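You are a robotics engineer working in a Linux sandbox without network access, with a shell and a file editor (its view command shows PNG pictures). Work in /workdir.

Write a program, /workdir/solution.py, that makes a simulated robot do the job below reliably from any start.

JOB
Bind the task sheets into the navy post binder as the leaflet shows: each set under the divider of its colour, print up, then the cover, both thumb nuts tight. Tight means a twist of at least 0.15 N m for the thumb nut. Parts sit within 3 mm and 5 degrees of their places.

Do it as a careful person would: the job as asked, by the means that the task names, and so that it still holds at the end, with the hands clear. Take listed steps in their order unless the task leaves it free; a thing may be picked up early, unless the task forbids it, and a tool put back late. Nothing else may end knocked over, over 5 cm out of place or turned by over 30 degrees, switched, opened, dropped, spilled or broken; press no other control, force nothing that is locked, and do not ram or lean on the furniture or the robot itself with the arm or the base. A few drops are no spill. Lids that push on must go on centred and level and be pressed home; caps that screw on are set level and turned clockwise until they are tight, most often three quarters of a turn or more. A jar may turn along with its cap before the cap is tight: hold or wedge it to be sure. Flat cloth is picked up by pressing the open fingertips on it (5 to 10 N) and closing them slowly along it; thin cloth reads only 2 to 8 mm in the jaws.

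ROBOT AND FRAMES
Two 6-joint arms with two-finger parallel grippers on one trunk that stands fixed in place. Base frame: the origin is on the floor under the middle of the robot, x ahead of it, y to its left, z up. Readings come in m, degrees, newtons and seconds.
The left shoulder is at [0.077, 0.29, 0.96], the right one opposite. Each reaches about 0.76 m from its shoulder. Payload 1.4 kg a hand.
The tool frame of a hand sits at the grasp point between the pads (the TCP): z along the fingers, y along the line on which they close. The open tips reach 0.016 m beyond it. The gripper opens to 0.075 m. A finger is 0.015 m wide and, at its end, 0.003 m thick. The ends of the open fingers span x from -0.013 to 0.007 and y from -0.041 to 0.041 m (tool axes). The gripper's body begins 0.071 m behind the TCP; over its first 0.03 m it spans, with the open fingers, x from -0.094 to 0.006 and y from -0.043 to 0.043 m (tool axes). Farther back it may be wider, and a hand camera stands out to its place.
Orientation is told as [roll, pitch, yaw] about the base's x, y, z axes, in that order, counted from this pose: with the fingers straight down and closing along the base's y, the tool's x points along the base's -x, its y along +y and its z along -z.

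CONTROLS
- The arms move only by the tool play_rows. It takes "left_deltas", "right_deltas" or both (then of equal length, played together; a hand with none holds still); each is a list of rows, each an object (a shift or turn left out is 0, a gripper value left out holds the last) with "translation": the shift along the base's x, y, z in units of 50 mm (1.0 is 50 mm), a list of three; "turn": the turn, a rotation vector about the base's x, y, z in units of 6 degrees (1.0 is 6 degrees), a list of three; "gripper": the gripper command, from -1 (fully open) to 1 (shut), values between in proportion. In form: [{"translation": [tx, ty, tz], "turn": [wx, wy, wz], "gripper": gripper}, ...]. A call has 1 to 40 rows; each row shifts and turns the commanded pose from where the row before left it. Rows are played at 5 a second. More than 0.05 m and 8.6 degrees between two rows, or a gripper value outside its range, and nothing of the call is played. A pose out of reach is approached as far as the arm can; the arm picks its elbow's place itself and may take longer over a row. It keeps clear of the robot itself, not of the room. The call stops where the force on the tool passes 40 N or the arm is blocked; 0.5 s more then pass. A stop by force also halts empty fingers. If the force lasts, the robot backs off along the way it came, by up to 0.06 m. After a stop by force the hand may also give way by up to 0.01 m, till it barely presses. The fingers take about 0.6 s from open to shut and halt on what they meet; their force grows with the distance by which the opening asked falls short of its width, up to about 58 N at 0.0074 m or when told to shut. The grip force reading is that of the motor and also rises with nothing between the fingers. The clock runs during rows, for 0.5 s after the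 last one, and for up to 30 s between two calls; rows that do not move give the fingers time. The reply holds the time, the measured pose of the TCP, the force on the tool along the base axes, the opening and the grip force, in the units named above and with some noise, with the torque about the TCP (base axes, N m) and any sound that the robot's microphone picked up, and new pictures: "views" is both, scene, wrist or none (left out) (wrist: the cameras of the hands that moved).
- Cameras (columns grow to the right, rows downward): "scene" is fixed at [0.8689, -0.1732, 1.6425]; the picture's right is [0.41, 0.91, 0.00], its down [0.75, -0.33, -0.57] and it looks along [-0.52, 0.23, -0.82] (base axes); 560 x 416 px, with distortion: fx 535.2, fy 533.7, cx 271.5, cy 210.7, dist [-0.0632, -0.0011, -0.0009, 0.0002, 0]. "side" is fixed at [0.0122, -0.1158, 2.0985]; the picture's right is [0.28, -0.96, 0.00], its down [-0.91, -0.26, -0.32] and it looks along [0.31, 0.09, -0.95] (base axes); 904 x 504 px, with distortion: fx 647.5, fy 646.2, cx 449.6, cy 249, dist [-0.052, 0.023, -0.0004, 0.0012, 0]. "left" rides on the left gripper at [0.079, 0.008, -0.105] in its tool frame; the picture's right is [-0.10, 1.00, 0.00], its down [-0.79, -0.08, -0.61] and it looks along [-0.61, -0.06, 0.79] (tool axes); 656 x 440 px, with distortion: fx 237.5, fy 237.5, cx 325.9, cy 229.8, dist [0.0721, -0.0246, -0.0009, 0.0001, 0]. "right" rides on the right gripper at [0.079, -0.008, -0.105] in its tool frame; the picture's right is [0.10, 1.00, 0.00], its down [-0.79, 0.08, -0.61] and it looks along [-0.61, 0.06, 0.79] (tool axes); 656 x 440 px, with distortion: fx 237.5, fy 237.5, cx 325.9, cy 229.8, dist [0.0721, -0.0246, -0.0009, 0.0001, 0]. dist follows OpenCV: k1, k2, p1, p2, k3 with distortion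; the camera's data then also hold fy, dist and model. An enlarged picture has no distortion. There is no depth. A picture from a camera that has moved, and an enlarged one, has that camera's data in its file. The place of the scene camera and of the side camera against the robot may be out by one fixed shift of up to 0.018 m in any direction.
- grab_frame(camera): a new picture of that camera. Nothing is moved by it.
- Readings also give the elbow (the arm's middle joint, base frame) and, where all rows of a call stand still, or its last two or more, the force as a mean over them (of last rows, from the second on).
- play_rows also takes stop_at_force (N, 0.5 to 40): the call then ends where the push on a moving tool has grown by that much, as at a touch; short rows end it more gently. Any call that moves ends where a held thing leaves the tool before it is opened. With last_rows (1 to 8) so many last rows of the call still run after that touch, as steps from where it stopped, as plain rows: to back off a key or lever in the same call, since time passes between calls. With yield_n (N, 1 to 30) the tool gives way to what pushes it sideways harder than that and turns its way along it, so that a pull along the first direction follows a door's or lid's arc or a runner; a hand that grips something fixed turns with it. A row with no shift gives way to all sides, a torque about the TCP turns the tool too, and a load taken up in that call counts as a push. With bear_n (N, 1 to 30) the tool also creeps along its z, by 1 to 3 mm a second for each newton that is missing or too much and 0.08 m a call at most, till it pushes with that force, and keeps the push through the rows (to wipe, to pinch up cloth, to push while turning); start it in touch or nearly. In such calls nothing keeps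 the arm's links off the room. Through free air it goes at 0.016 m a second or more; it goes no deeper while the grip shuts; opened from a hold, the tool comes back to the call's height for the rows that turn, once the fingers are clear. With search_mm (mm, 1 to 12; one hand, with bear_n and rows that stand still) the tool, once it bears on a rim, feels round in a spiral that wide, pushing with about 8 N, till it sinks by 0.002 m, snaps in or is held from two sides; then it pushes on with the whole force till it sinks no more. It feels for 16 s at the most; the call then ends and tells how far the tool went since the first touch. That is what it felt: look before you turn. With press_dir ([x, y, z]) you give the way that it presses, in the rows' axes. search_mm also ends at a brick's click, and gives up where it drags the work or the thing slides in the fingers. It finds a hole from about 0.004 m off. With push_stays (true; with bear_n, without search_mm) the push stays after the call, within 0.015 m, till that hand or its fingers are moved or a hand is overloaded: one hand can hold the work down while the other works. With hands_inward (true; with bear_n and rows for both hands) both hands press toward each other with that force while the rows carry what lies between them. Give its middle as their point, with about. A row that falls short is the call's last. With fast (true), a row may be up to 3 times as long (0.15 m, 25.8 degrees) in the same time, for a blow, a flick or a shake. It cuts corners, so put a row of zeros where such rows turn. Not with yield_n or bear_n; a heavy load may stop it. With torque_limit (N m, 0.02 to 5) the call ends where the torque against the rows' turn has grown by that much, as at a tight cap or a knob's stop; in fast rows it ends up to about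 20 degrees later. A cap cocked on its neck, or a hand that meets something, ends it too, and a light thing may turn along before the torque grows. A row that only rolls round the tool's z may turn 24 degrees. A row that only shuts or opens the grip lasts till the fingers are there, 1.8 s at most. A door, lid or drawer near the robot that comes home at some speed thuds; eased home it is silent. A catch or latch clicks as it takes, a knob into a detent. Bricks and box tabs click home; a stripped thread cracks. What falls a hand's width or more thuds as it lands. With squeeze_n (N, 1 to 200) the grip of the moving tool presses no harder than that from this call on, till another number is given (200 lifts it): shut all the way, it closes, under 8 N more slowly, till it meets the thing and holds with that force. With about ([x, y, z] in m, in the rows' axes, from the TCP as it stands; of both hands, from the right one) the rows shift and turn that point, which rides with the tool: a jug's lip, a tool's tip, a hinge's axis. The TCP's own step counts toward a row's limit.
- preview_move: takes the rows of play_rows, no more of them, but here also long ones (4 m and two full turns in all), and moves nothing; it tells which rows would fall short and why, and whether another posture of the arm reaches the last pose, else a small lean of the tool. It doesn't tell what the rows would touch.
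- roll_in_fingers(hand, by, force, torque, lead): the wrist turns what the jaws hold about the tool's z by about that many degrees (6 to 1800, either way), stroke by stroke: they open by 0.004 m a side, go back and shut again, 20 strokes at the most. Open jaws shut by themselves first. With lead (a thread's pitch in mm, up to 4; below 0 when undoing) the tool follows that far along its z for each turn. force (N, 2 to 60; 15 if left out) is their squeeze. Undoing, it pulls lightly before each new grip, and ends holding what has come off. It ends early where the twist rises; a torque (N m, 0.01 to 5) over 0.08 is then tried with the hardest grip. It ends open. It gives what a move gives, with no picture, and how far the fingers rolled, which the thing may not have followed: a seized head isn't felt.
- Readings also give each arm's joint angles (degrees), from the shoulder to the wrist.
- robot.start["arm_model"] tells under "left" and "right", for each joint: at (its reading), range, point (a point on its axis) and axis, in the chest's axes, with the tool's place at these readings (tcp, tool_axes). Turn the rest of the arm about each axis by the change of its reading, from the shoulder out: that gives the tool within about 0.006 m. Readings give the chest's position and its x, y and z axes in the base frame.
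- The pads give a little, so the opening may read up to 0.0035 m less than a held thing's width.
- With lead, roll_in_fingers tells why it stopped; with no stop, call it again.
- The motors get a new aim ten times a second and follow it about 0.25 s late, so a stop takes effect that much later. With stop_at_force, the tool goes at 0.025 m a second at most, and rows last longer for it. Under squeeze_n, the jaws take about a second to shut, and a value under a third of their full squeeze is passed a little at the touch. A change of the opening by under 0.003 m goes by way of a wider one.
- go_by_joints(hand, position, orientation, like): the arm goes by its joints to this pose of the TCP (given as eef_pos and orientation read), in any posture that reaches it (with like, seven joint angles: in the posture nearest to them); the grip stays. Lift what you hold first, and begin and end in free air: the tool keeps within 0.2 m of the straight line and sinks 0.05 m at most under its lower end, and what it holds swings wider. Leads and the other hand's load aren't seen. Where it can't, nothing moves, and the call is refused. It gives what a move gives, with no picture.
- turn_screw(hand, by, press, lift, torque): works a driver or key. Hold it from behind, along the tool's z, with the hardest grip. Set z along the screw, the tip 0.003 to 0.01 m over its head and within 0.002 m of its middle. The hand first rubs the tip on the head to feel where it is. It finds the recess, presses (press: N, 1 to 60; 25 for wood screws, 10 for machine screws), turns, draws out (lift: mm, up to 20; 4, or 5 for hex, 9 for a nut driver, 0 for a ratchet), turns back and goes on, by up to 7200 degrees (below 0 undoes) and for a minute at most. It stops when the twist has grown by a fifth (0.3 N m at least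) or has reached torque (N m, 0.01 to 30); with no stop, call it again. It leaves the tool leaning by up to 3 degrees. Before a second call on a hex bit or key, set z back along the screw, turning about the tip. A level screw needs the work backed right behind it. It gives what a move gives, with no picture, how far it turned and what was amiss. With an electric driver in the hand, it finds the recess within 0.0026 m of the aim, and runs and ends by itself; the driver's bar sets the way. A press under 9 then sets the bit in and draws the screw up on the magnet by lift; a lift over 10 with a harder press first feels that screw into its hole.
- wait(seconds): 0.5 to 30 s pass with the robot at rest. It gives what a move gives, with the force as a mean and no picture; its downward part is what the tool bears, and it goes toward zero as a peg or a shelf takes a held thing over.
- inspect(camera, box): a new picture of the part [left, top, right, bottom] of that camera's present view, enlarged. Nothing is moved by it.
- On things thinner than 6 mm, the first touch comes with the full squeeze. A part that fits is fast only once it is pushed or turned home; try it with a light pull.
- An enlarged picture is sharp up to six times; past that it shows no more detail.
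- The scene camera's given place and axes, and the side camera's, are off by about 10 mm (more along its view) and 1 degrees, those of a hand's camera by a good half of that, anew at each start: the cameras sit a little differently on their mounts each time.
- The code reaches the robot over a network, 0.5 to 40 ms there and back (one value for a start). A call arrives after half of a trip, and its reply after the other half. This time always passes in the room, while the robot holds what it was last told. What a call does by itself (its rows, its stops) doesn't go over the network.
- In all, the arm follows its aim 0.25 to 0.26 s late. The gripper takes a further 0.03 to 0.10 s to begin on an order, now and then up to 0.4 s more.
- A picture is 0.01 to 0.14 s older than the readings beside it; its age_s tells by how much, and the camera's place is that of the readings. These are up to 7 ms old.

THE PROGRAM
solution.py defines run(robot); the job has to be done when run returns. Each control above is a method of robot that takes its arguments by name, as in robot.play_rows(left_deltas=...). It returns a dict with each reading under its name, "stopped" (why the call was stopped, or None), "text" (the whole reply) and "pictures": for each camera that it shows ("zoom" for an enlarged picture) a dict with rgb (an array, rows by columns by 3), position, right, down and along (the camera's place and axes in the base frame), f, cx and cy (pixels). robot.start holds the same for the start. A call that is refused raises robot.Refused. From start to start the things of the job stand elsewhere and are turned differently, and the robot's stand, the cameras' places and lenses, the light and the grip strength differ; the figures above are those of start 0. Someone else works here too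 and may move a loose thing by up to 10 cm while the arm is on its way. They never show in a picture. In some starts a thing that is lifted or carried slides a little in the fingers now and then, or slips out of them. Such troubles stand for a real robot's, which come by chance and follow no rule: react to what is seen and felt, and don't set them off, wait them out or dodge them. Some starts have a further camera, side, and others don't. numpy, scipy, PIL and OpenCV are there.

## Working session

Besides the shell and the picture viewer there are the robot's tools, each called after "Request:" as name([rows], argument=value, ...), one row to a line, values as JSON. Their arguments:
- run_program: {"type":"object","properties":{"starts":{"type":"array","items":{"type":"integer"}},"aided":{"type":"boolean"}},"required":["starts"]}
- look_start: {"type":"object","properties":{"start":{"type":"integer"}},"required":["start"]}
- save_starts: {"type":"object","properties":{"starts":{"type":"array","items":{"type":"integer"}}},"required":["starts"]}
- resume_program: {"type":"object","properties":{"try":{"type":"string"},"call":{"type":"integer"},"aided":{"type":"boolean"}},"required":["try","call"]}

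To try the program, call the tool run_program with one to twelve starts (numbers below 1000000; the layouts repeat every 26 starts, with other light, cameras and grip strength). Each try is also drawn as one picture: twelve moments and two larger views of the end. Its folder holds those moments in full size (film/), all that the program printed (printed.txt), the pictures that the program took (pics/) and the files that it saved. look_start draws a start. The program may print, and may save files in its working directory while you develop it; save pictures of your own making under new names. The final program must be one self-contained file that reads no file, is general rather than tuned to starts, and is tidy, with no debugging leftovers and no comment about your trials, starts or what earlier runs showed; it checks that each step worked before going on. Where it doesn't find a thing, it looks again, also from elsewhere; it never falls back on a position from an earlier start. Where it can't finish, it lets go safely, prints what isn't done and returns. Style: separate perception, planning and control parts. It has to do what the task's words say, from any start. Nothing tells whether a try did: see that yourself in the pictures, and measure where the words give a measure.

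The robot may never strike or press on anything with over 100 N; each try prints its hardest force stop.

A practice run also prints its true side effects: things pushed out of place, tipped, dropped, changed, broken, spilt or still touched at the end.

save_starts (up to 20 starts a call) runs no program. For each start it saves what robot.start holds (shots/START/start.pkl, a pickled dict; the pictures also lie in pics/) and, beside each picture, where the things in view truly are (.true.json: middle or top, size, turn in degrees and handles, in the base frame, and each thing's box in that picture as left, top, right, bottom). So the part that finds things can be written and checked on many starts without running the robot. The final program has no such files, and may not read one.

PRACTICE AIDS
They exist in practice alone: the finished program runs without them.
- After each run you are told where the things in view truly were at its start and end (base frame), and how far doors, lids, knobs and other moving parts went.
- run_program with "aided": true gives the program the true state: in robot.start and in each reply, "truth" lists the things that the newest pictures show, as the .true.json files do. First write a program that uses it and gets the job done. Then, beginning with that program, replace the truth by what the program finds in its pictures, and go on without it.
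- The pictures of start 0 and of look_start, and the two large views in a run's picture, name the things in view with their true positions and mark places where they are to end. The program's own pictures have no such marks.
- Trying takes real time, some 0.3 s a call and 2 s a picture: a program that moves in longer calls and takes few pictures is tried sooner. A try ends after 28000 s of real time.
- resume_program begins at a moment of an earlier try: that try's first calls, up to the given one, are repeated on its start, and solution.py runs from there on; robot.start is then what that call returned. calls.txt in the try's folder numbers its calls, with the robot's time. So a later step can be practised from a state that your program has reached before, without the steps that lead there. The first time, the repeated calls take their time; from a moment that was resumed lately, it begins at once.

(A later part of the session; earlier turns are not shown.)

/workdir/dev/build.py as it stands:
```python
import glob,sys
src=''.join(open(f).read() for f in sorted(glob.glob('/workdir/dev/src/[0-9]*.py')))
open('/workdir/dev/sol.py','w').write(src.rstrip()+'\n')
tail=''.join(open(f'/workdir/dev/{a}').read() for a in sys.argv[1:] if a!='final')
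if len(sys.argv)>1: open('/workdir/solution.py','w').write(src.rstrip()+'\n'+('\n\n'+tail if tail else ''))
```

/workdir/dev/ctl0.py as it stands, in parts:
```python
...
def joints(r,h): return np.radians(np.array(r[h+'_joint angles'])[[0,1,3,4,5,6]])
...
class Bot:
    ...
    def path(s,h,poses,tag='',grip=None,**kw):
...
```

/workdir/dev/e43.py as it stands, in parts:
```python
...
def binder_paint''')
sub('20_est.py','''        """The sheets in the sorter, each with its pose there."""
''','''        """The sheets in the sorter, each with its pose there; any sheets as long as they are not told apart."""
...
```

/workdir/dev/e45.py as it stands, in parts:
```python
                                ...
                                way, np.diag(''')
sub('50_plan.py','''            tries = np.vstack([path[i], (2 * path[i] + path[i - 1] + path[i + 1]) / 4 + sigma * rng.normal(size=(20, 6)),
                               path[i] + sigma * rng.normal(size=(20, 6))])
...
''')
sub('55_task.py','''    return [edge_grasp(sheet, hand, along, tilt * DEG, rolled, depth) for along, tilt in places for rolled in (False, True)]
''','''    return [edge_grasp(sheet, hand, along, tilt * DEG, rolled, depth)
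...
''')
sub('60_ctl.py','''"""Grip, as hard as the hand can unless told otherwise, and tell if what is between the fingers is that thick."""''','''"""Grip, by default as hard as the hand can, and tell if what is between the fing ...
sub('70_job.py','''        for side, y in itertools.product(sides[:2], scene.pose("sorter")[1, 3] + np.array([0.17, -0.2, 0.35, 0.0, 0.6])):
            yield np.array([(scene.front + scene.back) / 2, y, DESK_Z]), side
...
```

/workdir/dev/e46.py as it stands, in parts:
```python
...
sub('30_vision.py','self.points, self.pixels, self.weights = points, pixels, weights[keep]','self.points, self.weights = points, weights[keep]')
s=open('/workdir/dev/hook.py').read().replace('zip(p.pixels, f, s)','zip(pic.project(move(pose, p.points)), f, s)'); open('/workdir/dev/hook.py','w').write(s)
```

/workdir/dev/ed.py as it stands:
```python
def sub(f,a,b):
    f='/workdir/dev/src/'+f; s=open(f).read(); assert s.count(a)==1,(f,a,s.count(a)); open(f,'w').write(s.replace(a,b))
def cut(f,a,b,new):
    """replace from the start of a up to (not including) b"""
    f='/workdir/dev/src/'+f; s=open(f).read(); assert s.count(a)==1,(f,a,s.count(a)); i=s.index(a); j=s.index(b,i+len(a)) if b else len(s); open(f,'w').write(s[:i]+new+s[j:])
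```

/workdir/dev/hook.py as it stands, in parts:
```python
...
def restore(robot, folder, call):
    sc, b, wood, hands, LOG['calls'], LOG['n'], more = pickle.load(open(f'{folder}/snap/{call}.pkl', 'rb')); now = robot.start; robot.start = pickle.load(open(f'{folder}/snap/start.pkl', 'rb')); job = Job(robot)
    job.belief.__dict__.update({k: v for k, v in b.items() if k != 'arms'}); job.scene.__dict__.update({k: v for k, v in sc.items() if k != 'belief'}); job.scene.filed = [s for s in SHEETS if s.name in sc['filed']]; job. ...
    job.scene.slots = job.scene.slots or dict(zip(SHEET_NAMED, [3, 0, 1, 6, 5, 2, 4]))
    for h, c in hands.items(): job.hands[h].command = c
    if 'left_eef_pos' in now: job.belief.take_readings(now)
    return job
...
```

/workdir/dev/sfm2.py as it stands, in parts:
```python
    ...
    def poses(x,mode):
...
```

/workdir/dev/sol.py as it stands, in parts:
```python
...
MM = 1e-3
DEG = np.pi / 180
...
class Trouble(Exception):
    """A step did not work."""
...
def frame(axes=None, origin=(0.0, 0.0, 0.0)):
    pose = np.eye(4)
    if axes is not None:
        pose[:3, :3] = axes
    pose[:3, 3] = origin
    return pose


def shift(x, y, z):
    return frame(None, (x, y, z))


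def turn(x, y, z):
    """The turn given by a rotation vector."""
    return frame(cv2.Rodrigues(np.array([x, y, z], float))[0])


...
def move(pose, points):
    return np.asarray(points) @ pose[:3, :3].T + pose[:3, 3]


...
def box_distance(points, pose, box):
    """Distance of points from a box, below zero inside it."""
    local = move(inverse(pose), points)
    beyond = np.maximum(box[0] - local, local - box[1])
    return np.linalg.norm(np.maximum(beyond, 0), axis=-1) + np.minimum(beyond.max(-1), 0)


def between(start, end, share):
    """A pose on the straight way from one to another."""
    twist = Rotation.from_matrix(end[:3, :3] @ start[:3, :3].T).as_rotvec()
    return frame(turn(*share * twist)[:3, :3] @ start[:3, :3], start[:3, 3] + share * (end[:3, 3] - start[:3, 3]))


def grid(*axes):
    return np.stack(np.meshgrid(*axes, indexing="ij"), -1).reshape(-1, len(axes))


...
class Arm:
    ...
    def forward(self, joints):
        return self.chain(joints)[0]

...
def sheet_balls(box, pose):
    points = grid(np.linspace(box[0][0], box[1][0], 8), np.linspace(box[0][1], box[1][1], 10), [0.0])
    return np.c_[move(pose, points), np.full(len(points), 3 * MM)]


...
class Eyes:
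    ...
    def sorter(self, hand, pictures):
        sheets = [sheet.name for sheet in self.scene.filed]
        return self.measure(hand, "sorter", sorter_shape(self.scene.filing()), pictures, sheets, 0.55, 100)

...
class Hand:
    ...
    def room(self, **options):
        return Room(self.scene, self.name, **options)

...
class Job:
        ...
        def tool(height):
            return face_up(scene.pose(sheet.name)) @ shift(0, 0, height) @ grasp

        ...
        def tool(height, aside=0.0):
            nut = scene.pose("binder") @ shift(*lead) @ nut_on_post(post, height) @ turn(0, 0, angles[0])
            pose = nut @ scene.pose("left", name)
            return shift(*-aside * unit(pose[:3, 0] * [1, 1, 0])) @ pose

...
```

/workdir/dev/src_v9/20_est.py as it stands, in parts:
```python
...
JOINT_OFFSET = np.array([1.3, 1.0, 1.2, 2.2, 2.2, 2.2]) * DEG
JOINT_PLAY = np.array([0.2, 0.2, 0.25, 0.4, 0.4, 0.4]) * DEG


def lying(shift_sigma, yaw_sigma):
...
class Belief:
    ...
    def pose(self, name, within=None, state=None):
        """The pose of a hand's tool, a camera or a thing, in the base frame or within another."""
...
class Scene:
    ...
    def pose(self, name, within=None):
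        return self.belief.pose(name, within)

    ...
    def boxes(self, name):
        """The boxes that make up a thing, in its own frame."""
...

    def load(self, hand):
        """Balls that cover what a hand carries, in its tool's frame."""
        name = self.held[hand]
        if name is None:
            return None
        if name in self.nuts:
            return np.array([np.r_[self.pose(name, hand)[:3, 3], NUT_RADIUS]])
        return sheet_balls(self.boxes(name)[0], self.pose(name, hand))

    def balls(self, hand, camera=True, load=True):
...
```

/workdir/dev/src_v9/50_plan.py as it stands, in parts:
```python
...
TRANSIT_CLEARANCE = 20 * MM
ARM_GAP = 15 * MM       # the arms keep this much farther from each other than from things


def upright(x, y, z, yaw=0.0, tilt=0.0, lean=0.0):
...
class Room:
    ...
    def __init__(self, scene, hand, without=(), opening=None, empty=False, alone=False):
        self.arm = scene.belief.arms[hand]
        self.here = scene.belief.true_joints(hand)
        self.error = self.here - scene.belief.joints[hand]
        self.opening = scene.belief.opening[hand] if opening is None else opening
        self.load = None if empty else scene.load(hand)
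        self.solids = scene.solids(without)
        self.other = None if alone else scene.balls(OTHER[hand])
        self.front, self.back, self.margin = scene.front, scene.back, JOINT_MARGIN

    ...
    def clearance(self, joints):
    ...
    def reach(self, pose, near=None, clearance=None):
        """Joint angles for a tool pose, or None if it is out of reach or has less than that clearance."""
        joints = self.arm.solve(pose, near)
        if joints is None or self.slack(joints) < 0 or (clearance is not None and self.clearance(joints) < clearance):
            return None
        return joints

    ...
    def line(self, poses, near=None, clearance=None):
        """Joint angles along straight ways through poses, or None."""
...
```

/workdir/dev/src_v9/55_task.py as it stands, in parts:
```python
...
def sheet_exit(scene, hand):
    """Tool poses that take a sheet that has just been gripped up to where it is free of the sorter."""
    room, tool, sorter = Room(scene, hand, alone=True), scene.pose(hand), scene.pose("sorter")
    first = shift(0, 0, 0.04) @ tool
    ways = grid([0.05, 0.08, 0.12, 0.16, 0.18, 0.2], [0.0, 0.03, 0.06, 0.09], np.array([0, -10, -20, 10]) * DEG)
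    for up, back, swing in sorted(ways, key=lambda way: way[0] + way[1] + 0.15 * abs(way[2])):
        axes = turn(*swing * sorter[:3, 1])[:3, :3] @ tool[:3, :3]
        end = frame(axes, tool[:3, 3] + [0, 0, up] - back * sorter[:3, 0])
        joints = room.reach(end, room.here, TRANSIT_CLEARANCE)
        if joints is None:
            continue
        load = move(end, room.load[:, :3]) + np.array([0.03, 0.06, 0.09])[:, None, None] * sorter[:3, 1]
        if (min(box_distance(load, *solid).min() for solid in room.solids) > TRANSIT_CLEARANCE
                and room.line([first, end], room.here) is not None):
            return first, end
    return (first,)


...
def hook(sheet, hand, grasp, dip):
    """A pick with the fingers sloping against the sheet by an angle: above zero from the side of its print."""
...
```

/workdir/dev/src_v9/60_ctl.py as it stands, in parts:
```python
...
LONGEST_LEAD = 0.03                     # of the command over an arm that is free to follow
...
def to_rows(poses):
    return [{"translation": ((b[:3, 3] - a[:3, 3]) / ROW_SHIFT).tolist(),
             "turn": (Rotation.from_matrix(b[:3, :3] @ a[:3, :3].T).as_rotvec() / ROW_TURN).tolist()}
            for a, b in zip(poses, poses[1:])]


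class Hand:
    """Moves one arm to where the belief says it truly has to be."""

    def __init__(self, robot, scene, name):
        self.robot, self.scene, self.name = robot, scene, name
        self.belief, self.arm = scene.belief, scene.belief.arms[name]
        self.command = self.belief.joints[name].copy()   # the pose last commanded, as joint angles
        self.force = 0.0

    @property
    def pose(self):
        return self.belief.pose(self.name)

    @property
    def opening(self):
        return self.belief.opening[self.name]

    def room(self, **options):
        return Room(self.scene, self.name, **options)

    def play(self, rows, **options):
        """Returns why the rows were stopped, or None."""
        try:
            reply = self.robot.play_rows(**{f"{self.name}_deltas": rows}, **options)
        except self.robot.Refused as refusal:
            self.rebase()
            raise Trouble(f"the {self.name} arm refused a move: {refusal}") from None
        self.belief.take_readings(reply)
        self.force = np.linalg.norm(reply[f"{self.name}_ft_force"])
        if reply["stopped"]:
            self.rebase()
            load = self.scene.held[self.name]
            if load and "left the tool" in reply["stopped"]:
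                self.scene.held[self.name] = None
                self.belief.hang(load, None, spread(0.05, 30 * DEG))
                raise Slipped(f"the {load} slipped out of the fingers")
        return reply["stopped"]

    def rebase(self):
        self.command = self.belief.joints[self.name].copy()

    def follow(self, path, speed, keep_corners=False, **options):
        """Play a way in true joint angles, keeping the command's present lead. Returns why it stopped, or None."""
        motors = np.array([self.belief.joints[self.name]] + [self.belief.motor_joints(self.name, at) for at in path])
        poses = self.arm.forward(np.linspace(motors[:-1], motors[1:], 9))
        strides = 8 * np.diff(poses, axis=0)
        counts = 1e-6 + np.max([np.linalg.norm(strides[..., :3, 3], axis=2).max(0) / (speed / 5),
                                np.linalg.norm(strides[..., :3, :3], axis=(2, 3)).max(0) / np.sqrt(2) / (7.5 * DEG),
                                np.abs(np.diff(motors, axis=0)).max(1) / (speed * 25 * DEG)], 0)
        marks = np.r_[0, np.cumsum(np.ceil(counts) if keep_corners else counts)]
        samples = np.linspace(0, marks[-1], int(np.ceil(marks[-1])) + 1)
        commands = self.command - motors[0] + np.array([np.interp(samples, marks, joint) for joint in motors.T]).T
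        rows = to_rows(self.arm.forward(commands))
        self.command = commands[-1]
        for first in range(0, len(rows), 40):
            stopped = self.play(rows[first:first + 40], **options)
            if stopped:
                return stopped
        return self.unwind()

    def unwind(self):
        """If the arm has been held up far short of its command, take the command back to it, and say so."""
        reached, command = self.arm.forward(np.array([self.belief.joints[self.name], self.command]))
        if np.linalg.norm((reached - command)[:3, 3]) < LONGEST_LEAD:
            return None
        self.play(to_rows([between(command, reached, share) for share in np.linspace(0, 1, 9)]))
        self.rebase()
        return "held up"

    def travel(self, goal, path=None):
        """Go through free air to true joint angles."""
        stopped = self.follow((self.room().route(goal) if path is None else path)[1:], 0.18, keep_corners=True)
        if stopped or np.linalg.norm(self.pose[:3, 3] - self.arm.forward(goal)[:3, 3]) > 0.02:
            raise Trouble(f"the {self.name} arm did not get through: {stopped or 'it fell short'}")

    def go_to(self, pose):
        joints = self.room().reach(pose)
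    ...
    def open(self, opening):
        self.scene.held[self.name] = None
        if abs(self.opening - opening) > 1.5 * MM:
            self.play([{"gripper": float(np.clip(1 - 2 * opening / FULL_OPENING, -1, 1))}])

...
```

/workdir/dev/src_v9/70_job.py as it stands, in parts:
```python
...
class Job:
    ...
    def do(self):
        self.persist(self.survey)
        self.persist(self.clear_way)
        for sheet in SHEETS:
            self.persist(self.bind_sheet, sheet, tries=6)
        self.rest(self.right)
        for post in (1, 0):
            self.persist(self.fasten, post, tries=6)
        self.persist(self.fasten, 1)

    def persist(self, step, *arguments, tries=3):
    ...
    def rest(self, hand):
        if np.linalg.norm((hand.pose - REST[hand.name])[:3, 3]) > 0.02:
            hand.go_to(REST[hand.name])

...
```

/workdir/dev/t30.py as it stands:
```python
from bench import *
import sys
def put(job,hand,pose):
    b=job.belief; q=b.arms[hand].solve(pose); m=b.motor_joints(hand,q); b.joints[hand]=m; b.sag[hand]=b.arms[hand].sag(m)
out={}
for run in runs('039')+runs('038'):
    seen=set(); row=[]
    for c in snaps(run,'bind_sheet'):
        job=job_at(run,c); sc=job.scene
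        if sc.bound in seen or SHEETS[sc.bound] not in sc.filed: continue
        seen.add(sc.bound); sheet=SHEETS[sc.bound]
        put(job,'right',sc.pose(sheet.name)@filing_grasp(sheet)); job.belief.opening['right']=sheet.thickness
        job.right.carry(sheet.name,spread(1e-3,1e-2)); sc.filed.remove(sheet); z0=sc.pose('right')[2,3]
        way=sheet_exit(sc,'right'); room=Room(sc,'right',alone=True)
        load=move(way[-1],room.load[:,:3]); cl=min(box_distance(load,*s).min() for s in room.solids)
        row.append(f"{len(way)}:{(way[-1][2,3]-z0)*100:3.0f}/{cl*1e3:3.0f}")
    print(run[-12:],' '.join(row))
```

```bash
cd /workdir/dev; export OMP_NUM_THREADS=1 OPENBLAS_NUM_THREADS=1; cat > e47.py <<'EOF'
import sys; sys.path.insert(0,'/workdir/dev')
from ed import *
sub('20_est.py','''JOINT_PLAY = np.array([0.2, 0.2, 0.25, 0.4, 0.4, 0.4]) * DEG
''','''JOINT_PLAY = np.array([0.2, 0.2, 0.25, 0.4, 0.4, 0.4]) * DEG
SLIDE = 0.025      # so much farther out of the fingers a carried sheet may hang, unseen
''')
sub('20_est.py','''        return sheet_balls(self.boxes(name)[0], self.pose(name, hand))
''','''        pose, box = self.pose(name, hand), np.array(self.boxes(name)[0])
        box[int(hand == "left"), 0] += SLIDE if hand == "left" else -SLIDE
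        return sheet_balls(box, pose)
''')
sub('55_task.py','''    ways = grid([0.05, 0.08, 0.12, 0.16, 0.18, 0.2], [0.0, 0.03, 0.06, 0.09], np.array([0, -10, -20, 10]) * DEG)
''','''    ways = grid(np.arange(0.05, 0.25, 0.015), [0.0, 0.03, 0.06, 0.09], np.array([0, -10, -20, 10]) * DEG)
''')
sub('55_task.py','np.array([0.03, 0.06, 0.09])[:, None, None] * sorter[:3, 1]','np.linspace(0, 0.09, 4)[:, None, None] * sorter[:3, 1]')
# control
sub('60_ctl.py','''        self.command = self.belief.joints[name].copy()   # the pose last commanded, as joint angles
''','''        self.command = self.reading     # the pose last commanded
''')
sub('60_ctl.py','''    @property
    def opening(self):
''','''    @property
    def reading(self):
        """The tool's pose as the motors tell it."""
        return self.arm.forward(self.belief.joints[self.name])

    @property
    def opening(self):
''')
sub('60_ctl.py','''        except self.robot.Refused as refusal:
            self.rebase()
''','''        except self.robot.Refused as refusal:
            self.command = self.reading
''')
sub('60_ctl.py','''        if reply["stopped"]:
            self.rebase()
''','''        if reply["stopped"]:
            self.command = self.reading
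''')
cut('60_ctl.py','    def rebase(self):','    def follow(','')
cut('60_ctl.py','        commands = self.command - motors[0]','        for first in range','''        poses = self.arm.forward(np.array([np.interp(samples, marks, joint) for joint in motors.T]).T)
        self.command = frame(poses[-1, :3, :3] @ poses[0, :3, :3].T @ self.command[:3, :3],
                             (poses[-1] - poses[0] + self.command)[:3, 3])
        rows = to_rows(poses)
''')
cut('60_ctl.py','        reached, command = self.arm.forward(','    def travel(','''        if np.linalg.norm((self.reading - self.command)[:3, 3]) < LONGEST_LEAD:
            return None
        self.play(to_rows([between(self.command, self.reading, share) for share in np.linspace(0, 1, 9)]))
        self.command = self.reading
        return "held up"

''')
sub('60_ctl.py','''        if stopped or np.linalg.norm(self.pose[:3, 3] - self.arm.forward(goal)[:3, 3]) > 0.02:
            raise Trouble(f"the {self.name} arm did not get through: {stopped or 'it fell short'}")
''','''        if stopped or np.linalg.norm(self.pose[:3, 3] - self.arm.forward(goal)[:3, 3]) > 0.02:
            raise Trouble(f"the {self.name} arm did not get through: {stopped or 'it fell short'}")
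        self.command = self.reading
''')
sub('70_job.py','''        self.rest(self.right)
        for post in (1, 0):''','''        self.persist(self.rest, self.right)
        for post in (1, 0):''')
s=open('/workdir/dev/hook.py').read().replace('job.hands[h].command = c','job.hands[h].command = c if c.ndim == 2 else job.hands[h].arm.forward(c)'); open('/workdir/dev/hook.py','w').write(s)
EOF
python3 e47.py; python3 build.py; grep -n "rebase\|\.command" src/*.py t_*.py; sed -i 's|row.append(f"{len(way)}:{(way\[-1\]\[2,3\]-z0)\*100:3.0f}/{cl\*1e3:3.0f}")|T=inverse(way[0])@way[-1]; row.append(f"{len(way)}:{(way[-1][2,3]-z0)*100:3.0f}/{cl*1e3:3.0f}/b{(way[-1]-way[0])[0,3]*100:2.0f}/s{np.linalg.norm(to_step(T)[3:])/DEG:2.0f}")|' t30.py; time python3 t30.py
```

```text
src/60_ctl.py:22:        self.command = self.reading     # the pose last commanded
src/60_ctl.py:46:            self.command = self.reading
src/60_ctl.py:51:            self.command = self.reading
src/60_ctl.py:70:        self.command = frame(poses[-1, :3, :3] @ poses[0, :3, :3].T @ self.command[:3, :3],
src/60_ctl.py:71:                             (poses[-1] - poses[0] + self.command)[:3, 3])
src/60_ctl.py:81:        if np.linalg.norm((self.reading - self.command)[:3, 3]) < LONGEST_LEAD:
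src/60_ctl.py:83:        self.play(to_rows([between(self.command, self.reading, share) for share in np.linspace(0, 1, 9)]))
src/60_ctl.py:84:        self.command = self.reading
src/60_ctl.py:92:        self.command = self.reading
t_drop.py:13:            _play(self, rows, **options); self.rebase(); self.scene.held[self.name] = None; self.belief.hang(name, None, spread(0.05, 30 * DEG))
t_lib.py:6:    job=restore(Spy(robot),'/workdir/runs/'+folder,call); job.left.rebase(); job.right.rebase(); LOG['calls']=real or call; return job
039_start157 2: 23/ 41/b 0/s10 2: 21/ 51/b 0/s 0 2: 21/ 42/b-3/s 0 2:  9/ 24/b 0/s 0 2:  9/ 24/b 0/s 0 2: 23/ 66/b 0/s10 2: 10/ 24/b 0/s 0
039_start158 2: 21/ 36/b 0/s 0 2: 22/ 50/b 0/s 0 2: 22/ 42/b 0/s 0 2:  9/ 24/b 0/s 0 2:  9/ 24/b 0/s 0 2: 21/ 63/b 0/s 0 2: 10/ 24/b 0/s 0
039_start159 2: 21/ 36/b 0/s 0 2: 21/ 50/b 0/s 0 2: 21/ 42/b 0/s 0 2:  9/ 24/b 0/s 0 2:  9/ 24/b 0/s 0 2: 21/ 63/b 0/s 0 2:  9/ 24/b 0/s 0
039_start160 2: 21/ 37/b 0/s 0 2: 21/ 50/b 0/s 0 2: 21/ 42/b 0/s 0 2:  9/ 24/b 0/s 0 2:  9/ 24/b 0/s 0 2: 21/ 64/b 0/s 0 2:  9/ 24/b 0/s 0
039_start161 2: 22/ 36/b 0/s 0 2: 21/ 50/b 0/s 0 2: 21/ 42/b 0/s 0 2:  9/ 24/b 0/s 0 2:  9/ 24/b 0/s 0 2: 23/ 69/b 0/s 0 2: 10/ 24/b 0/s 0
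039_start162 2: 21/ 37/b 0/s 0 2: 21/ 50/b 0/s 0 2: 21/ 42/b 0/s 0 2:  9/ 24/b 0/s 0 2:  9/ 24/b 0/s 0 2: 21/ 64/b 0/s 0 2:  9/ 24/b 0/s 0
039_start163 2: 21/ 36/b 0/s 0 2: 22/ 50/b 0/s 0 2: 22/ 42/b 0/s 0 2:  9/ 24/b 0/s 0 2:  9/ 24/b 0/s 0 2: 23/ 69/b 0/s 0 2:  9/ 24/b 0/s 0
039_start165 2: 21/ 36/b 0/s 0 2: 21/ 50/b 0/s 0 2: 21/ 42/b 0/s 0 2:  9/ 24/b 0/s 0 2:  9/ 24/b 0/s 0 2: 21/ 63/b 0/s 0 2:  9/ 24/b 0/s 0
039_start166 2: 23/ 38/b 0/s20 2: 21/ 43/b 0/s10 2: 23/ 58/b 0/s10 2: 10/ 24/b-3/s 0 2:  9/ 24/b 0/s 0 2: 23/ 66/b 0/s10 2: 10/ 24/b 0/s 0
039_start167 2: 22/ 37/b 0/s 0 2: 22/ 51/b 0/s 0 2: 22/ 42/b 0/s 0 2:  9/ 24/b 0/s 0 2:  9/ 24/b 0/s 0 2: 21/ 64/b 0/s 0 2: 10/ 24/b 0/s 0
039_start170 2: 21/ 37/b 0/s 0 2: 21/ 50/b 0/s 0 2: 21/ 42/b 0/s 0 2:  9/ 24/b 0/s 0 2:  9/ 24/b 0/s 0 2: 21/ 64/b 0/s 0 2:  9/ 24/b 0/s 0
039_start171 2: 21/ 36/b 0/s 0 2: 22/ 50/b 0/s 0 2: 22/ 42/b 0/s 0 2:  9/ 24/b 0/s 0 2:  9/ 24/b 0/s 0 2: 23/ 65/b 0/s10 2:  9/ 24/b 0/s 0
038_start148 2: 23/ 46/b 0/s 0 2: 21/ 51/b 0/s 0 2: 21/ 42/b 0/s 0 2:  9/ 24/b 0/s 0 2:  9/ 24/b 0/s 0 2: 23/ 70/b 0/s 0 2:  9/ 24/b 0/s 0
038_start149 2: 23/ 40/b 0/s10 2: 21/ 51/b 0/s 0 2: 22/ 42/b 0/s 0 2:  9/ 24/b 0/s 0 2:  9/ 24/b 0/s 0 2: 23/ 63/b 0/s10 2: 10/ 24/b 0/s 0
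038_start150 2: 23/ 37/b 0/s20 2: 21/ 43/b 0/s10 2: 23/ 57/b 0/s10 2: 10/ 24/b-3/s 0 2:  9/ 24/b 0/s 0 2: 23/ 65/b 0/s10 2:  9/ 24/b 0/s 0
038_start151 2: 22/ 36/b 0/s 0 2: 22/ 51/b 0/s 0 2: 21/ 42/b 0/s 0 2:  9/ 24/b 0/s 0 2:  9/ 24/b 0/s 0 2: 21/ 64/b 0/s 0 2:  9/ 24/b 0/s 0
038_start152 2: 23/ 46/b 0/s 0 2: 22/ 51/b 0/s 0 2: 21/ 42/b 0/s 0 2:  9/ 24/b 0/s 0 2:  9/ 24/b 0/s 0 2: 23/ 69/b 0/s 0 2:  9/ 24/b 0/s 0
038_start153 2: 23/ 40/b 0/s10 2: 21/ 51/b 0/s 0 2: 21/ 42/b 0/s 0 2:  9/ 24/b 0/s 0 2:  9/ 24/b 0/s 0 2: 23/ 66/b 0/s10 2: 10/ 24/b 0/s 0
038_start154 2: 21/ 36/b 0/s 0 2: 22/ 51/b 0/s 0 2: 21/ 42/b 0/s 0 2:  9/ 24/b 0/s 0 2:  9/ 24/b 0/s 0 2: 21/ 64/b 0/s 0 2:  9/ 24/b 0/s 0
038_start155 2: 23/ 40/b 0/s10 2: 21/ 51/b 0/s 0 2: 21/ 42/b 0/s 0 2:  9/ 24/b 0/s 0 2:  9/ 24/b 0/s 0 2: 23/ 65/b 0/s10 2:  9/ 24/b 0/s 0
038_start156 2: 23/ 46/b 0/s 0 2: 21/ 50/b 0/s 0 2: 21/ 42/b 0/s 0 2:  9/ 24/b 0/s 0 2:  9/ 24/b 0/s 0 2: 23/ 69/b 0/s 0 2: 10/ 24/b 0/s 0
038_start164 2: 23/ 40/b 0/s10 2: 21/ 51/b 0/s 0 2: 22/ 42/b 0/s 0 2:  9/ 24/b 0/s 0 2:  9/ 24/b 0/s 0 2: 23/ 65/b 0/s10 2:  9/ 24/b 0/s 0
038_start168 2: 23/ 40/b 0/s10 2: 22/ 51/b 0/s 0 2: 22/ 42/b-3/s 0 2:  9/ 24/b 0/s 0 2:  9/ 24/b 0/s 0 2: 23/ 65/b 0/s10 2: 10/ 24/b 0/s 0
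038_start169 2: 23/ 38/b 0/s20 2: 21/ 51/b 0/s 0 2: 21/ 42/b-3/s 0 2:  9/ 24/b 0/s 0 2:  9/ 24/b 0/s 0 2: 23/ 66/b 0/s10 2:  9/ 24/b 0/s 0
real	0m30.261s
user	0m30.004s
sys	0m0.212s
```

```bash
cd /workdir/dev; sed -n 14,95p src/60_ctl.py; sed -n 18,42p src/55_task.py
```

```text
class Hand:
    """Moves one arm to where the belief says it truly has to be."""

    def __init__(self, robot, scene, name):
        self.robot, self.scene, self.name = robot, scene, name
        self.belief, self.arm = scene.belief, scene.belief.arms[name]
        self.command = self.reading     # the pose last commanded
        self.force = 0.0

    @property
    def pose(self):
        return self.belief.pose(self.name)

    @property
    def reading(self):
        """The tool's pose as the motors tell it."""
        return self.arm.forward(self.belief.joints[self.name])

    @property
    def opening(self):
        return self.belief.opening[self.name]

    def room(self, **options):
        return Room(self.scene, self.name, **options)

    def play(self, rows, **options):
        """Returns why the rows were stopped, or None."""
        try:
            reply = self.robot.play_rows(**{f"{self.name}_deltas": rows}, **options)
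        except self.robot.Refused as refusal:
            self.command = self.reading
            raise Trouble(f"the {self.name} arm refused a move: {refusal}") from None
        self.belief.take_readings(reply)
        self.force = np.linalg.norm(reply[f"{self.name}_ft_force"])
        if reply["stopped"]:
            self.command = self.reading
            load = self.scene.held[self.name]
            if load and "left the tool" in reply["stopped"]:
                self.scene.held[self.name] = None
                self.belief.hang(load, None, spread(0.05, 30 * DEG))
                raise Slipped(f"the {load} slipped out of the fingers")
        return reply["stopped"]

    def follow(self, path, speed, keep_corners=False, **options):
        """Play a way in true joint angles, keeping the command's present lead. Returns why it stopped, or None."""
        motors = np.array([self.belief.joints[self.name]] + [self.belief.motor_joints(self.name, at) for at in path])
        poses = self.arm.forward(np.linspace(motors[:-1], motors[1:], 9))
        strides = 8 * np.diff(poses, axis=0)
        counts = 1e-6 + np.max([np.linalg.norm(strides[..., :3, 3], axis=2).max(0) / (speed / 5),
                                np.linalg.norm(strides[..., :3, :3], axis=(2, 3)).max(0) / np.sqrt(2) / (7.5 * DEG),
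                                np.abs(np.diff(motors, axis=0)).max(1) / (speed * 25 * DEG)], 0)
        marks = np.r_[0, np.cumsum(np.ceil(counts) if keep_corners else counts)]
        samples = np.linspace(0, marks[-1], int(np.ceil(marks[-1])) + 1)
        poses = self.arm.forward(np.array([np.interp(samples, marks, joint) for joint in motors.T]).T)
        self.command = frame(poses[-1, :3, :3] @ poses[0, :3, :3].T @ self.command[:3, :3],
                             (poses[-1] - poses[0] + self.command)[:3, 3])
        rows = to_rows(poses)
        for first in range(0, len(rows), 40):
            stopped = self.play(rows[first:first + 40], **options)
            if stopped:
                return stopped
        return self.unwind()

    def unwind(self):
        """If the arm has been held up far short of its command, take the command back to it, and say so."""
        if np.linalg.norm((self.reading - self.command)[:3, 3]) < LONGEST_LEAD:
            return None
        self.play(to_rows([between(self.command, self.reading, share) for share in np.linspace(0, 1, 9)]))
        self.command = self.reading
        return "held up"

    def travel(self, goal, path=None):
        """Go through free air to true joint angles."""
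        stopped = self.follow((self.room().route(goal) if path is None else path)[1:], 0.18, keep_corners=True)
        if stopped or np.linalg.norm(self.pose[:3, 3] - self.arm.forward(goal)[:3, 3]) > 0.02:
            raise Trouble(f"the {self.name} arm did not get through: {stopped or 'it fell short'}")
        self.command = self.reading

    def go_to(self, pose):
        joints = self.room().reach(pose)
def filing_grasp(sheet):
    return edge_grasps(sheet, "right")[0]


def sheet_exit(scene, hand):
    """Tool poses that take a sheet that has just been gripped up to where it is free of the sorter."""
    room, tool, sorter = Room(scene, hand, alone=True), scene.pose(hand), scene.pose("sorter")
    first = shift(0, 0, 0.04) @ tool
    ways = grid(np.arange(0.05, 0.25, 0.015), [0.0, 0.03, 0.06, 0.09], np.array([0, -10, -20, 10]) * DEG)
    for up, back, swing in sorted(ways, key=lambda way: way[0] + way[1] + 0.15 * abs(way[2])):
        axes = turn(*swing * sorter[:3, 1])[:3, :3] @ tool[:3, :3]
        end = frame(axes, tool[:3, 3] + [0, 0, up] - back * sorter[:3, 0])
        joints = room.reach(end, room.here, TRANSIT_CLEARANCE)
        if joints is None:
            continue
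        load = move(end, room.load[:, :3]) + np.linspace(0, 0.09, 4)[:, None, None] * sorter[:3, 1]
        if (min(box_distance(load, *solid).min() for solid in room.solids) > TRANSIT_CLEARANCE
                and room.line([first, end], room.here) is not None):
            return first, end
    return (first,)


def over_posts(height, back=0.0):
    """A carried sheet's pose in the binder's frame, with its holes so high over the desk."""
    return shift(back, 0, height) @ turn(0, -SHEET_PITCH, 0)
```

```bash
cd /workdir/dev; export OMP_NUM_THREADS=1 OPENBLAS_NUM_THREADS=1; cat > e48.py <<'EOF'
import sys; sys.path.insert(0,'/workdir/dev')
from ed import *
sub('20_est.py','''SLIDE = 0.025      # so much farther out of the fingers a carried sheet may hang, unseen
''','')
sub('20_est.py','''    def load(self, hand):
        """Balls that cover what a hand carries, in its tool's frame."""
''','''    def load(self, hand, slide=0.0):
        """Balls that cover what a hand carries, in its tool's frame, even if a sheet slides so far outward."""
''')
sub('20_est.py','''        pose, box = self.pose(name, hand), np.array(self.boxes(name)[0])
        box[int(hand == "left"), 0] += SLIDE if hand == "left" else -SLIDE
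        return sheet_balls(box, pose)
''','''        growth = np.outer([0, slide] if hand == "left" else [-slide, 0], [1, 0, 0])
        return sheet_balls(self.boxes(name)[0] + growth, self.pose(name, hand))
''')
sub('50_plan.py','''ARM_GAP = 15 * MM       # the arms keep this much farther from each other than from things
''','''ARM_GAP = 15 * MM       # the arms keep this much farther from each other than from things
SHEET_SLIDE = 25 * MM   # so far a sheet may slide out of the fingers before that is seen
''')
sub('50_plan.py','scene.load(hand)','scene.load(hand, SHEET_SLIDE)')
cut('55_task.py','''    first = shift(0, 0, 0.04) @ tool
''','def over_posts','''    first = shift(0, 0, 0.04) @ tool
    ways = grid(np.arange(0.05, 0.25, 0.015), [0.0, 0.03, 0.06, 0.09], np.array([0, -10, -20, 10]) * DEG)
    widest, poses = 0.0, [first]
    for up, back, swing in sorted(ways, key=lambda way: way[0] + way[1] + 0.15 * abs(way[2])):
        axes = turn(*swing * sorter[:3, 1])[:3, :3] @ tool[:3, :3]
        end = frame(axes, tool[:3, 3] + [0, 0, up] - back * sorter[:3, 0])
        joints = room.reach(end, room.here)
        if joints is None:
            continue
        load = move(end, room.load[:, :3]) + np.linspace(0, 0.09, 4)[:, None, None] * sorter[:3, 1]
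        gap = min(room.clearance(joints), *(box_distance(load, *solid).min() for solid in room.solids))
        if gap > widest and room.line([first, end], room.here) is not None:
            widest, poses = gap, [first, end]
        if widest > TRANSIT_CLEARANCE:
            break
    return poses


''')
EOF
python3 e48.py; python3 build.py; time python3 t30.py | head -12; cat t_drop.py; cat t_lib.py; cat exp.py
```

```text
039_start157 2: 23/ 41/b 0/s10 2: 21/ 51/b 0/s 0 2: 21/ 42/b-3/s 0 2:  9/ 24/b 0/s 0 2:  9/ 24/b 0/s 0 2: 23/ 66/b 0/s10 2: 10/ 24/b 0/s 0
039_start158 2: 21/ 36/b 0/s 0 2: 22/ 50/b 0/s 0 2: 22/ 42/b 0/s 0 2:  9/ 24/b 0/s 0 2:  9/ 24/b 0/s 0 2: 21/ 63/b 0/s 0 2: 10/ 24/b 0/s 0
039_start159 2: 21/ 36/b 0/s 0 2: 21/ 50/b 0/s 0 2: 21/ 42/b 0/s 0 2:  9/ 24/b 0/s 0 2:  9/ 24/b 0/s 0 2: 21/ 63/b 0/s 0 2:  9/ 24/b 0/s 0
039_start160 2: 21/ 37/b 0/s 0 2: 21/ 50/b 0/s 0 2: 21/ 42/b 0/s 0 2:  9/ 24/b 0/s 0 2:  9/ 24/b 0/s 0 2: 21/ 64/b 0/s 0 2:  9/ 24/b 0/s 0
039_start161 2: 22/ 36/b 0/s 0 2: 21/ 50/b 0/s 0 2: 21/ 42/b 0/s 0 2:  9/ 24/b 0/s 0 2:  9/ 24/b 0/s 0 2: 23/ 69/b 0/s 0 2: 10/ 24/b 0/s 0
039_start162 2: 21/ 37/b 0/s 0 2: 21/ 50/b 0/s 0 2: 21/ 42/b 0/s 0 2:  9/ 24/b 0/s 0 2:  9/ 24/b 0/s 0 2: 21/ 64/b 0/s 0 2:  9/ 24/b 0/s 0
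039_start163 2: 21/ 36/b 0/s 0 2: 22/ 50/b 0/s 0 2: 22/ 42/b 0/s 0 2:  9/ 24/b 0/s 0 2:  9/ 24/b 0/s 0 2: 23/ 69/b 0/s 0 2:  9/ 24/b 0/s 0
039_start165 2: 21/ 36/b 0/s 0 2: 21/ 50/b 0/s 0 2: 21/ 42/b 0/s 0 2:  9/ 24/b 0/s 0 2:  9/ 24/b 0/s 0 2: 21/ 63/b 0/s 0 2:  9/ 24/b 0/s 0
039_start166 2: 23/ 38/b 0/s20 2: 21/ 43/b 0/s10 2: 23/ 58/b 0/s10 2: 10/ 24/b-3/s 0 2:  9/ 24/b 0/s 0 2: 23/ 66/b 0/s10 2: 10/ 24/b 0/s 0
039_start167 2: 22/ 37/b 0/s 0 2: 22/ 51/b 0/s 0 2: 22/ 42/b 0/s 0 2:  9/ 24/b 0/s 0 2:  9/ 24/b 0/s 0 2: 21/ 64/b 0/s 0 2: 10/ 24/b 0/s 0
039_start170 2: 21/ 37/b 0/s 0 2: 21/ 50/b 0/s 0 2: 21/ 42/b 0/s 0 2:  9/ 24/b 0/s 0 2:  9/ 24/b 0/s 0 2: 21/ 64/b 0/s 0 2:  9/ 24/b 0/s 0
039_start171 2: 21/ 36/b 0/s 0 2: 22/ 50/b 0/s 0 2: 22/ 42/b 0/s 0 2:  9/ 24/b 0/s 0 2:  9/ 24/b 0/s 0 2: 23/ 65/b 0/s10 2:  9/ 24/b 0/s 0

# forced drops: for each sheet, once, in the exit (0), the transit (1) or the threading (2+)
DROP = dict(plan={}, phase=None, rng=None, share=1.0)
_play, _take = Hand.play, Job.take_sheet
def play(self, rows, **options):
    name = self.scene.held[self.name]
    if self.name == 'right' and name in DROP['plan'] and 'translation' in rows[0]:
        phase, part = DROP['plan'][name]
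        if phase > 0: DROP['plan'][name] = (phase - 1, part)
        else:
            del DROP['plan'][name]; k = min(len(rows) - 1, int(part * len(rows)))
            rows = [dict(r) for r in rows[:k + 3]]; rows[k]['gripper'] = 0.2
            _play(self, rows, **options); self.rebase(); self.scene.held[self.name] = None; self.belief.hang(name, None, spread(0.05, 30 * DEG))
            say('DROPPED at row', k, fmt(self.scene.pose(name) @ SHEET_NAMED[name].middle)); raise Slipped(f"the {name} was dropped on purpose")
    return _play(self, rows, **options)
Hand.play = play
def do(self):
    rng = np.random.default_rng(int(abs(self.eyes.robot.start['left_eef_pos'][0]) * 1e4) + SEED)
    for s in SHEETS: DROP['plan'][s.name] = (int(rng.choice(PHASES)), rng.uniform(0.05, 0.9))
    say(DROP['plan'])
    self.persist(self.survey)
    for sheet in SHEETS: self.persist(self.bind_sheet, sheet, tries=4)
Job.do = do
SEED, PHASES, LIMIT = 0, [1, 1, 1, 1, 1, 1, 2, 4, 7], 2200

def truth(job,name,tag,hand='left'):
    LOG['truth'].pop(name,None); job.eyes.robot.grab_frame(camera='scene'); t=LOG['truth'].get(name,[{}])[-1]
    r=LOG['reply']; say('TRUTH',tag,[t.get(k) for k in ('centre','yaw','tilt')],'believed',fmt(job.scene.pose(name)@SHEET_NAMED[name].middle),'open',r[hand+'_opening'],'F',r[hand+'_ft_force'],'grip',r[hand+'_grip_force'],'tip',(move(job.hands[hand].pose,[0.005,0,TIP_Z])*1e3).round(1))
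def resume(robot,folder,call,real=None):
    job=restore(Spy(robot),'/workdir/runs/'+folder,call); job.left.rebase(); job.right.rebase(); LOG['calls']=real or call; return job
def see(job,sheet,point=None):
    eyes=job.eyes; job.look_at(job.left,eyes.hint(sheet.name) if point is None else point,distance=0.3); _print('found',eyes.find_fallen('left',sheet),fmt(job.scene.pose(sheet.name))); truth(job,sheet.name,'seen')
def watch(job,sheet,*names):
    """truth after each of these Hand methods"""
    for n in names:
        def wrap_(n,f):
            def g(self,*a,**k):
                r=f(self,*a,**k); truth(job,sheet.name,n,self.name); return r
            setattr(Hand,n,g)
        wrap_(n,getattr(Hand,n))
def guarded(f):
    def run(robot):
        try: f(robot)
        except Exception:
            import traceback; say(traceback.format_exc()); _print(traceback.format_exc().splitlines()[-1])
    return run
def forces(job, hand='left', film=False):
    f=Hand.play
    def g(self,rows,**k):
        try: return f(self,rows,**k)
        finally:
            r=LOG['reply']; say('play',self.name,len(rows),'F',r[self.name+'_ft_force'],'T',r[self.name+'_wrist_torque'],'open',r[self.name+'_opening'],'grip',r[self.name+'_grip_force'],'tip',(move(self.pose,[0,0,TIP_Z])*1e3).round(1))
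            if film:
                p=job.eyes.robot.inspect(camera=hand,box=[230,140,430,274])['pictures']['zoom']['rgb']; os.makedirs('m',exist_ok=True); cv2.imwrite(f"m/f{LOG['calls']}.jpg",np.asarray(p)[...,::-1])
    Hand.play=g
# usage: exp.py run:snap:code ...
import sys,glob,subprocess
C=[]
for a in sys.argv[1:]:
    r,n,code=a.split(':',2); f=glob.glob(f'/workdir/runs/{r}*')[0]
    t=[float(l.split()[1]) for l in open(f+'/log.txt') if l.split()[0]==n and 'snap' in l][0]; C.append((t,f.split('/')[-1],int(n),code))
open('/workdir/dev/t_exp2.py','w').write(open('/workdir/dev/t_exp.py').read().replace('CASELIST',repr(C)))
subprocess.run('python3 build.py hook.py t_lib.py t_exp2.py',shell=True,cwd='/workdir/dev'); print([c[:3] for c in C])
real	0m32.547s
user	0m32.042s
sys	0m0.206s
```

```bash
cd /workdir/dev; export OMP_NUM_THREADS=1 OPENBLAS_NUM_THREADS=1; sed -i 's/self.rebase()/self.command = self.reading/' t_drop.py; sed -i 's/job.left.rebase(); job.right.rebase();/job.left.command = job.left.reading; job.right.command = job.right.reading;/' t_lib.py; python3 build.py hook.py; python3 unused.py; awk 'length>120{print FILENAME":"FNR": "$0}' src/*.py; cp -r src src_v10
```

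```text
set()
```

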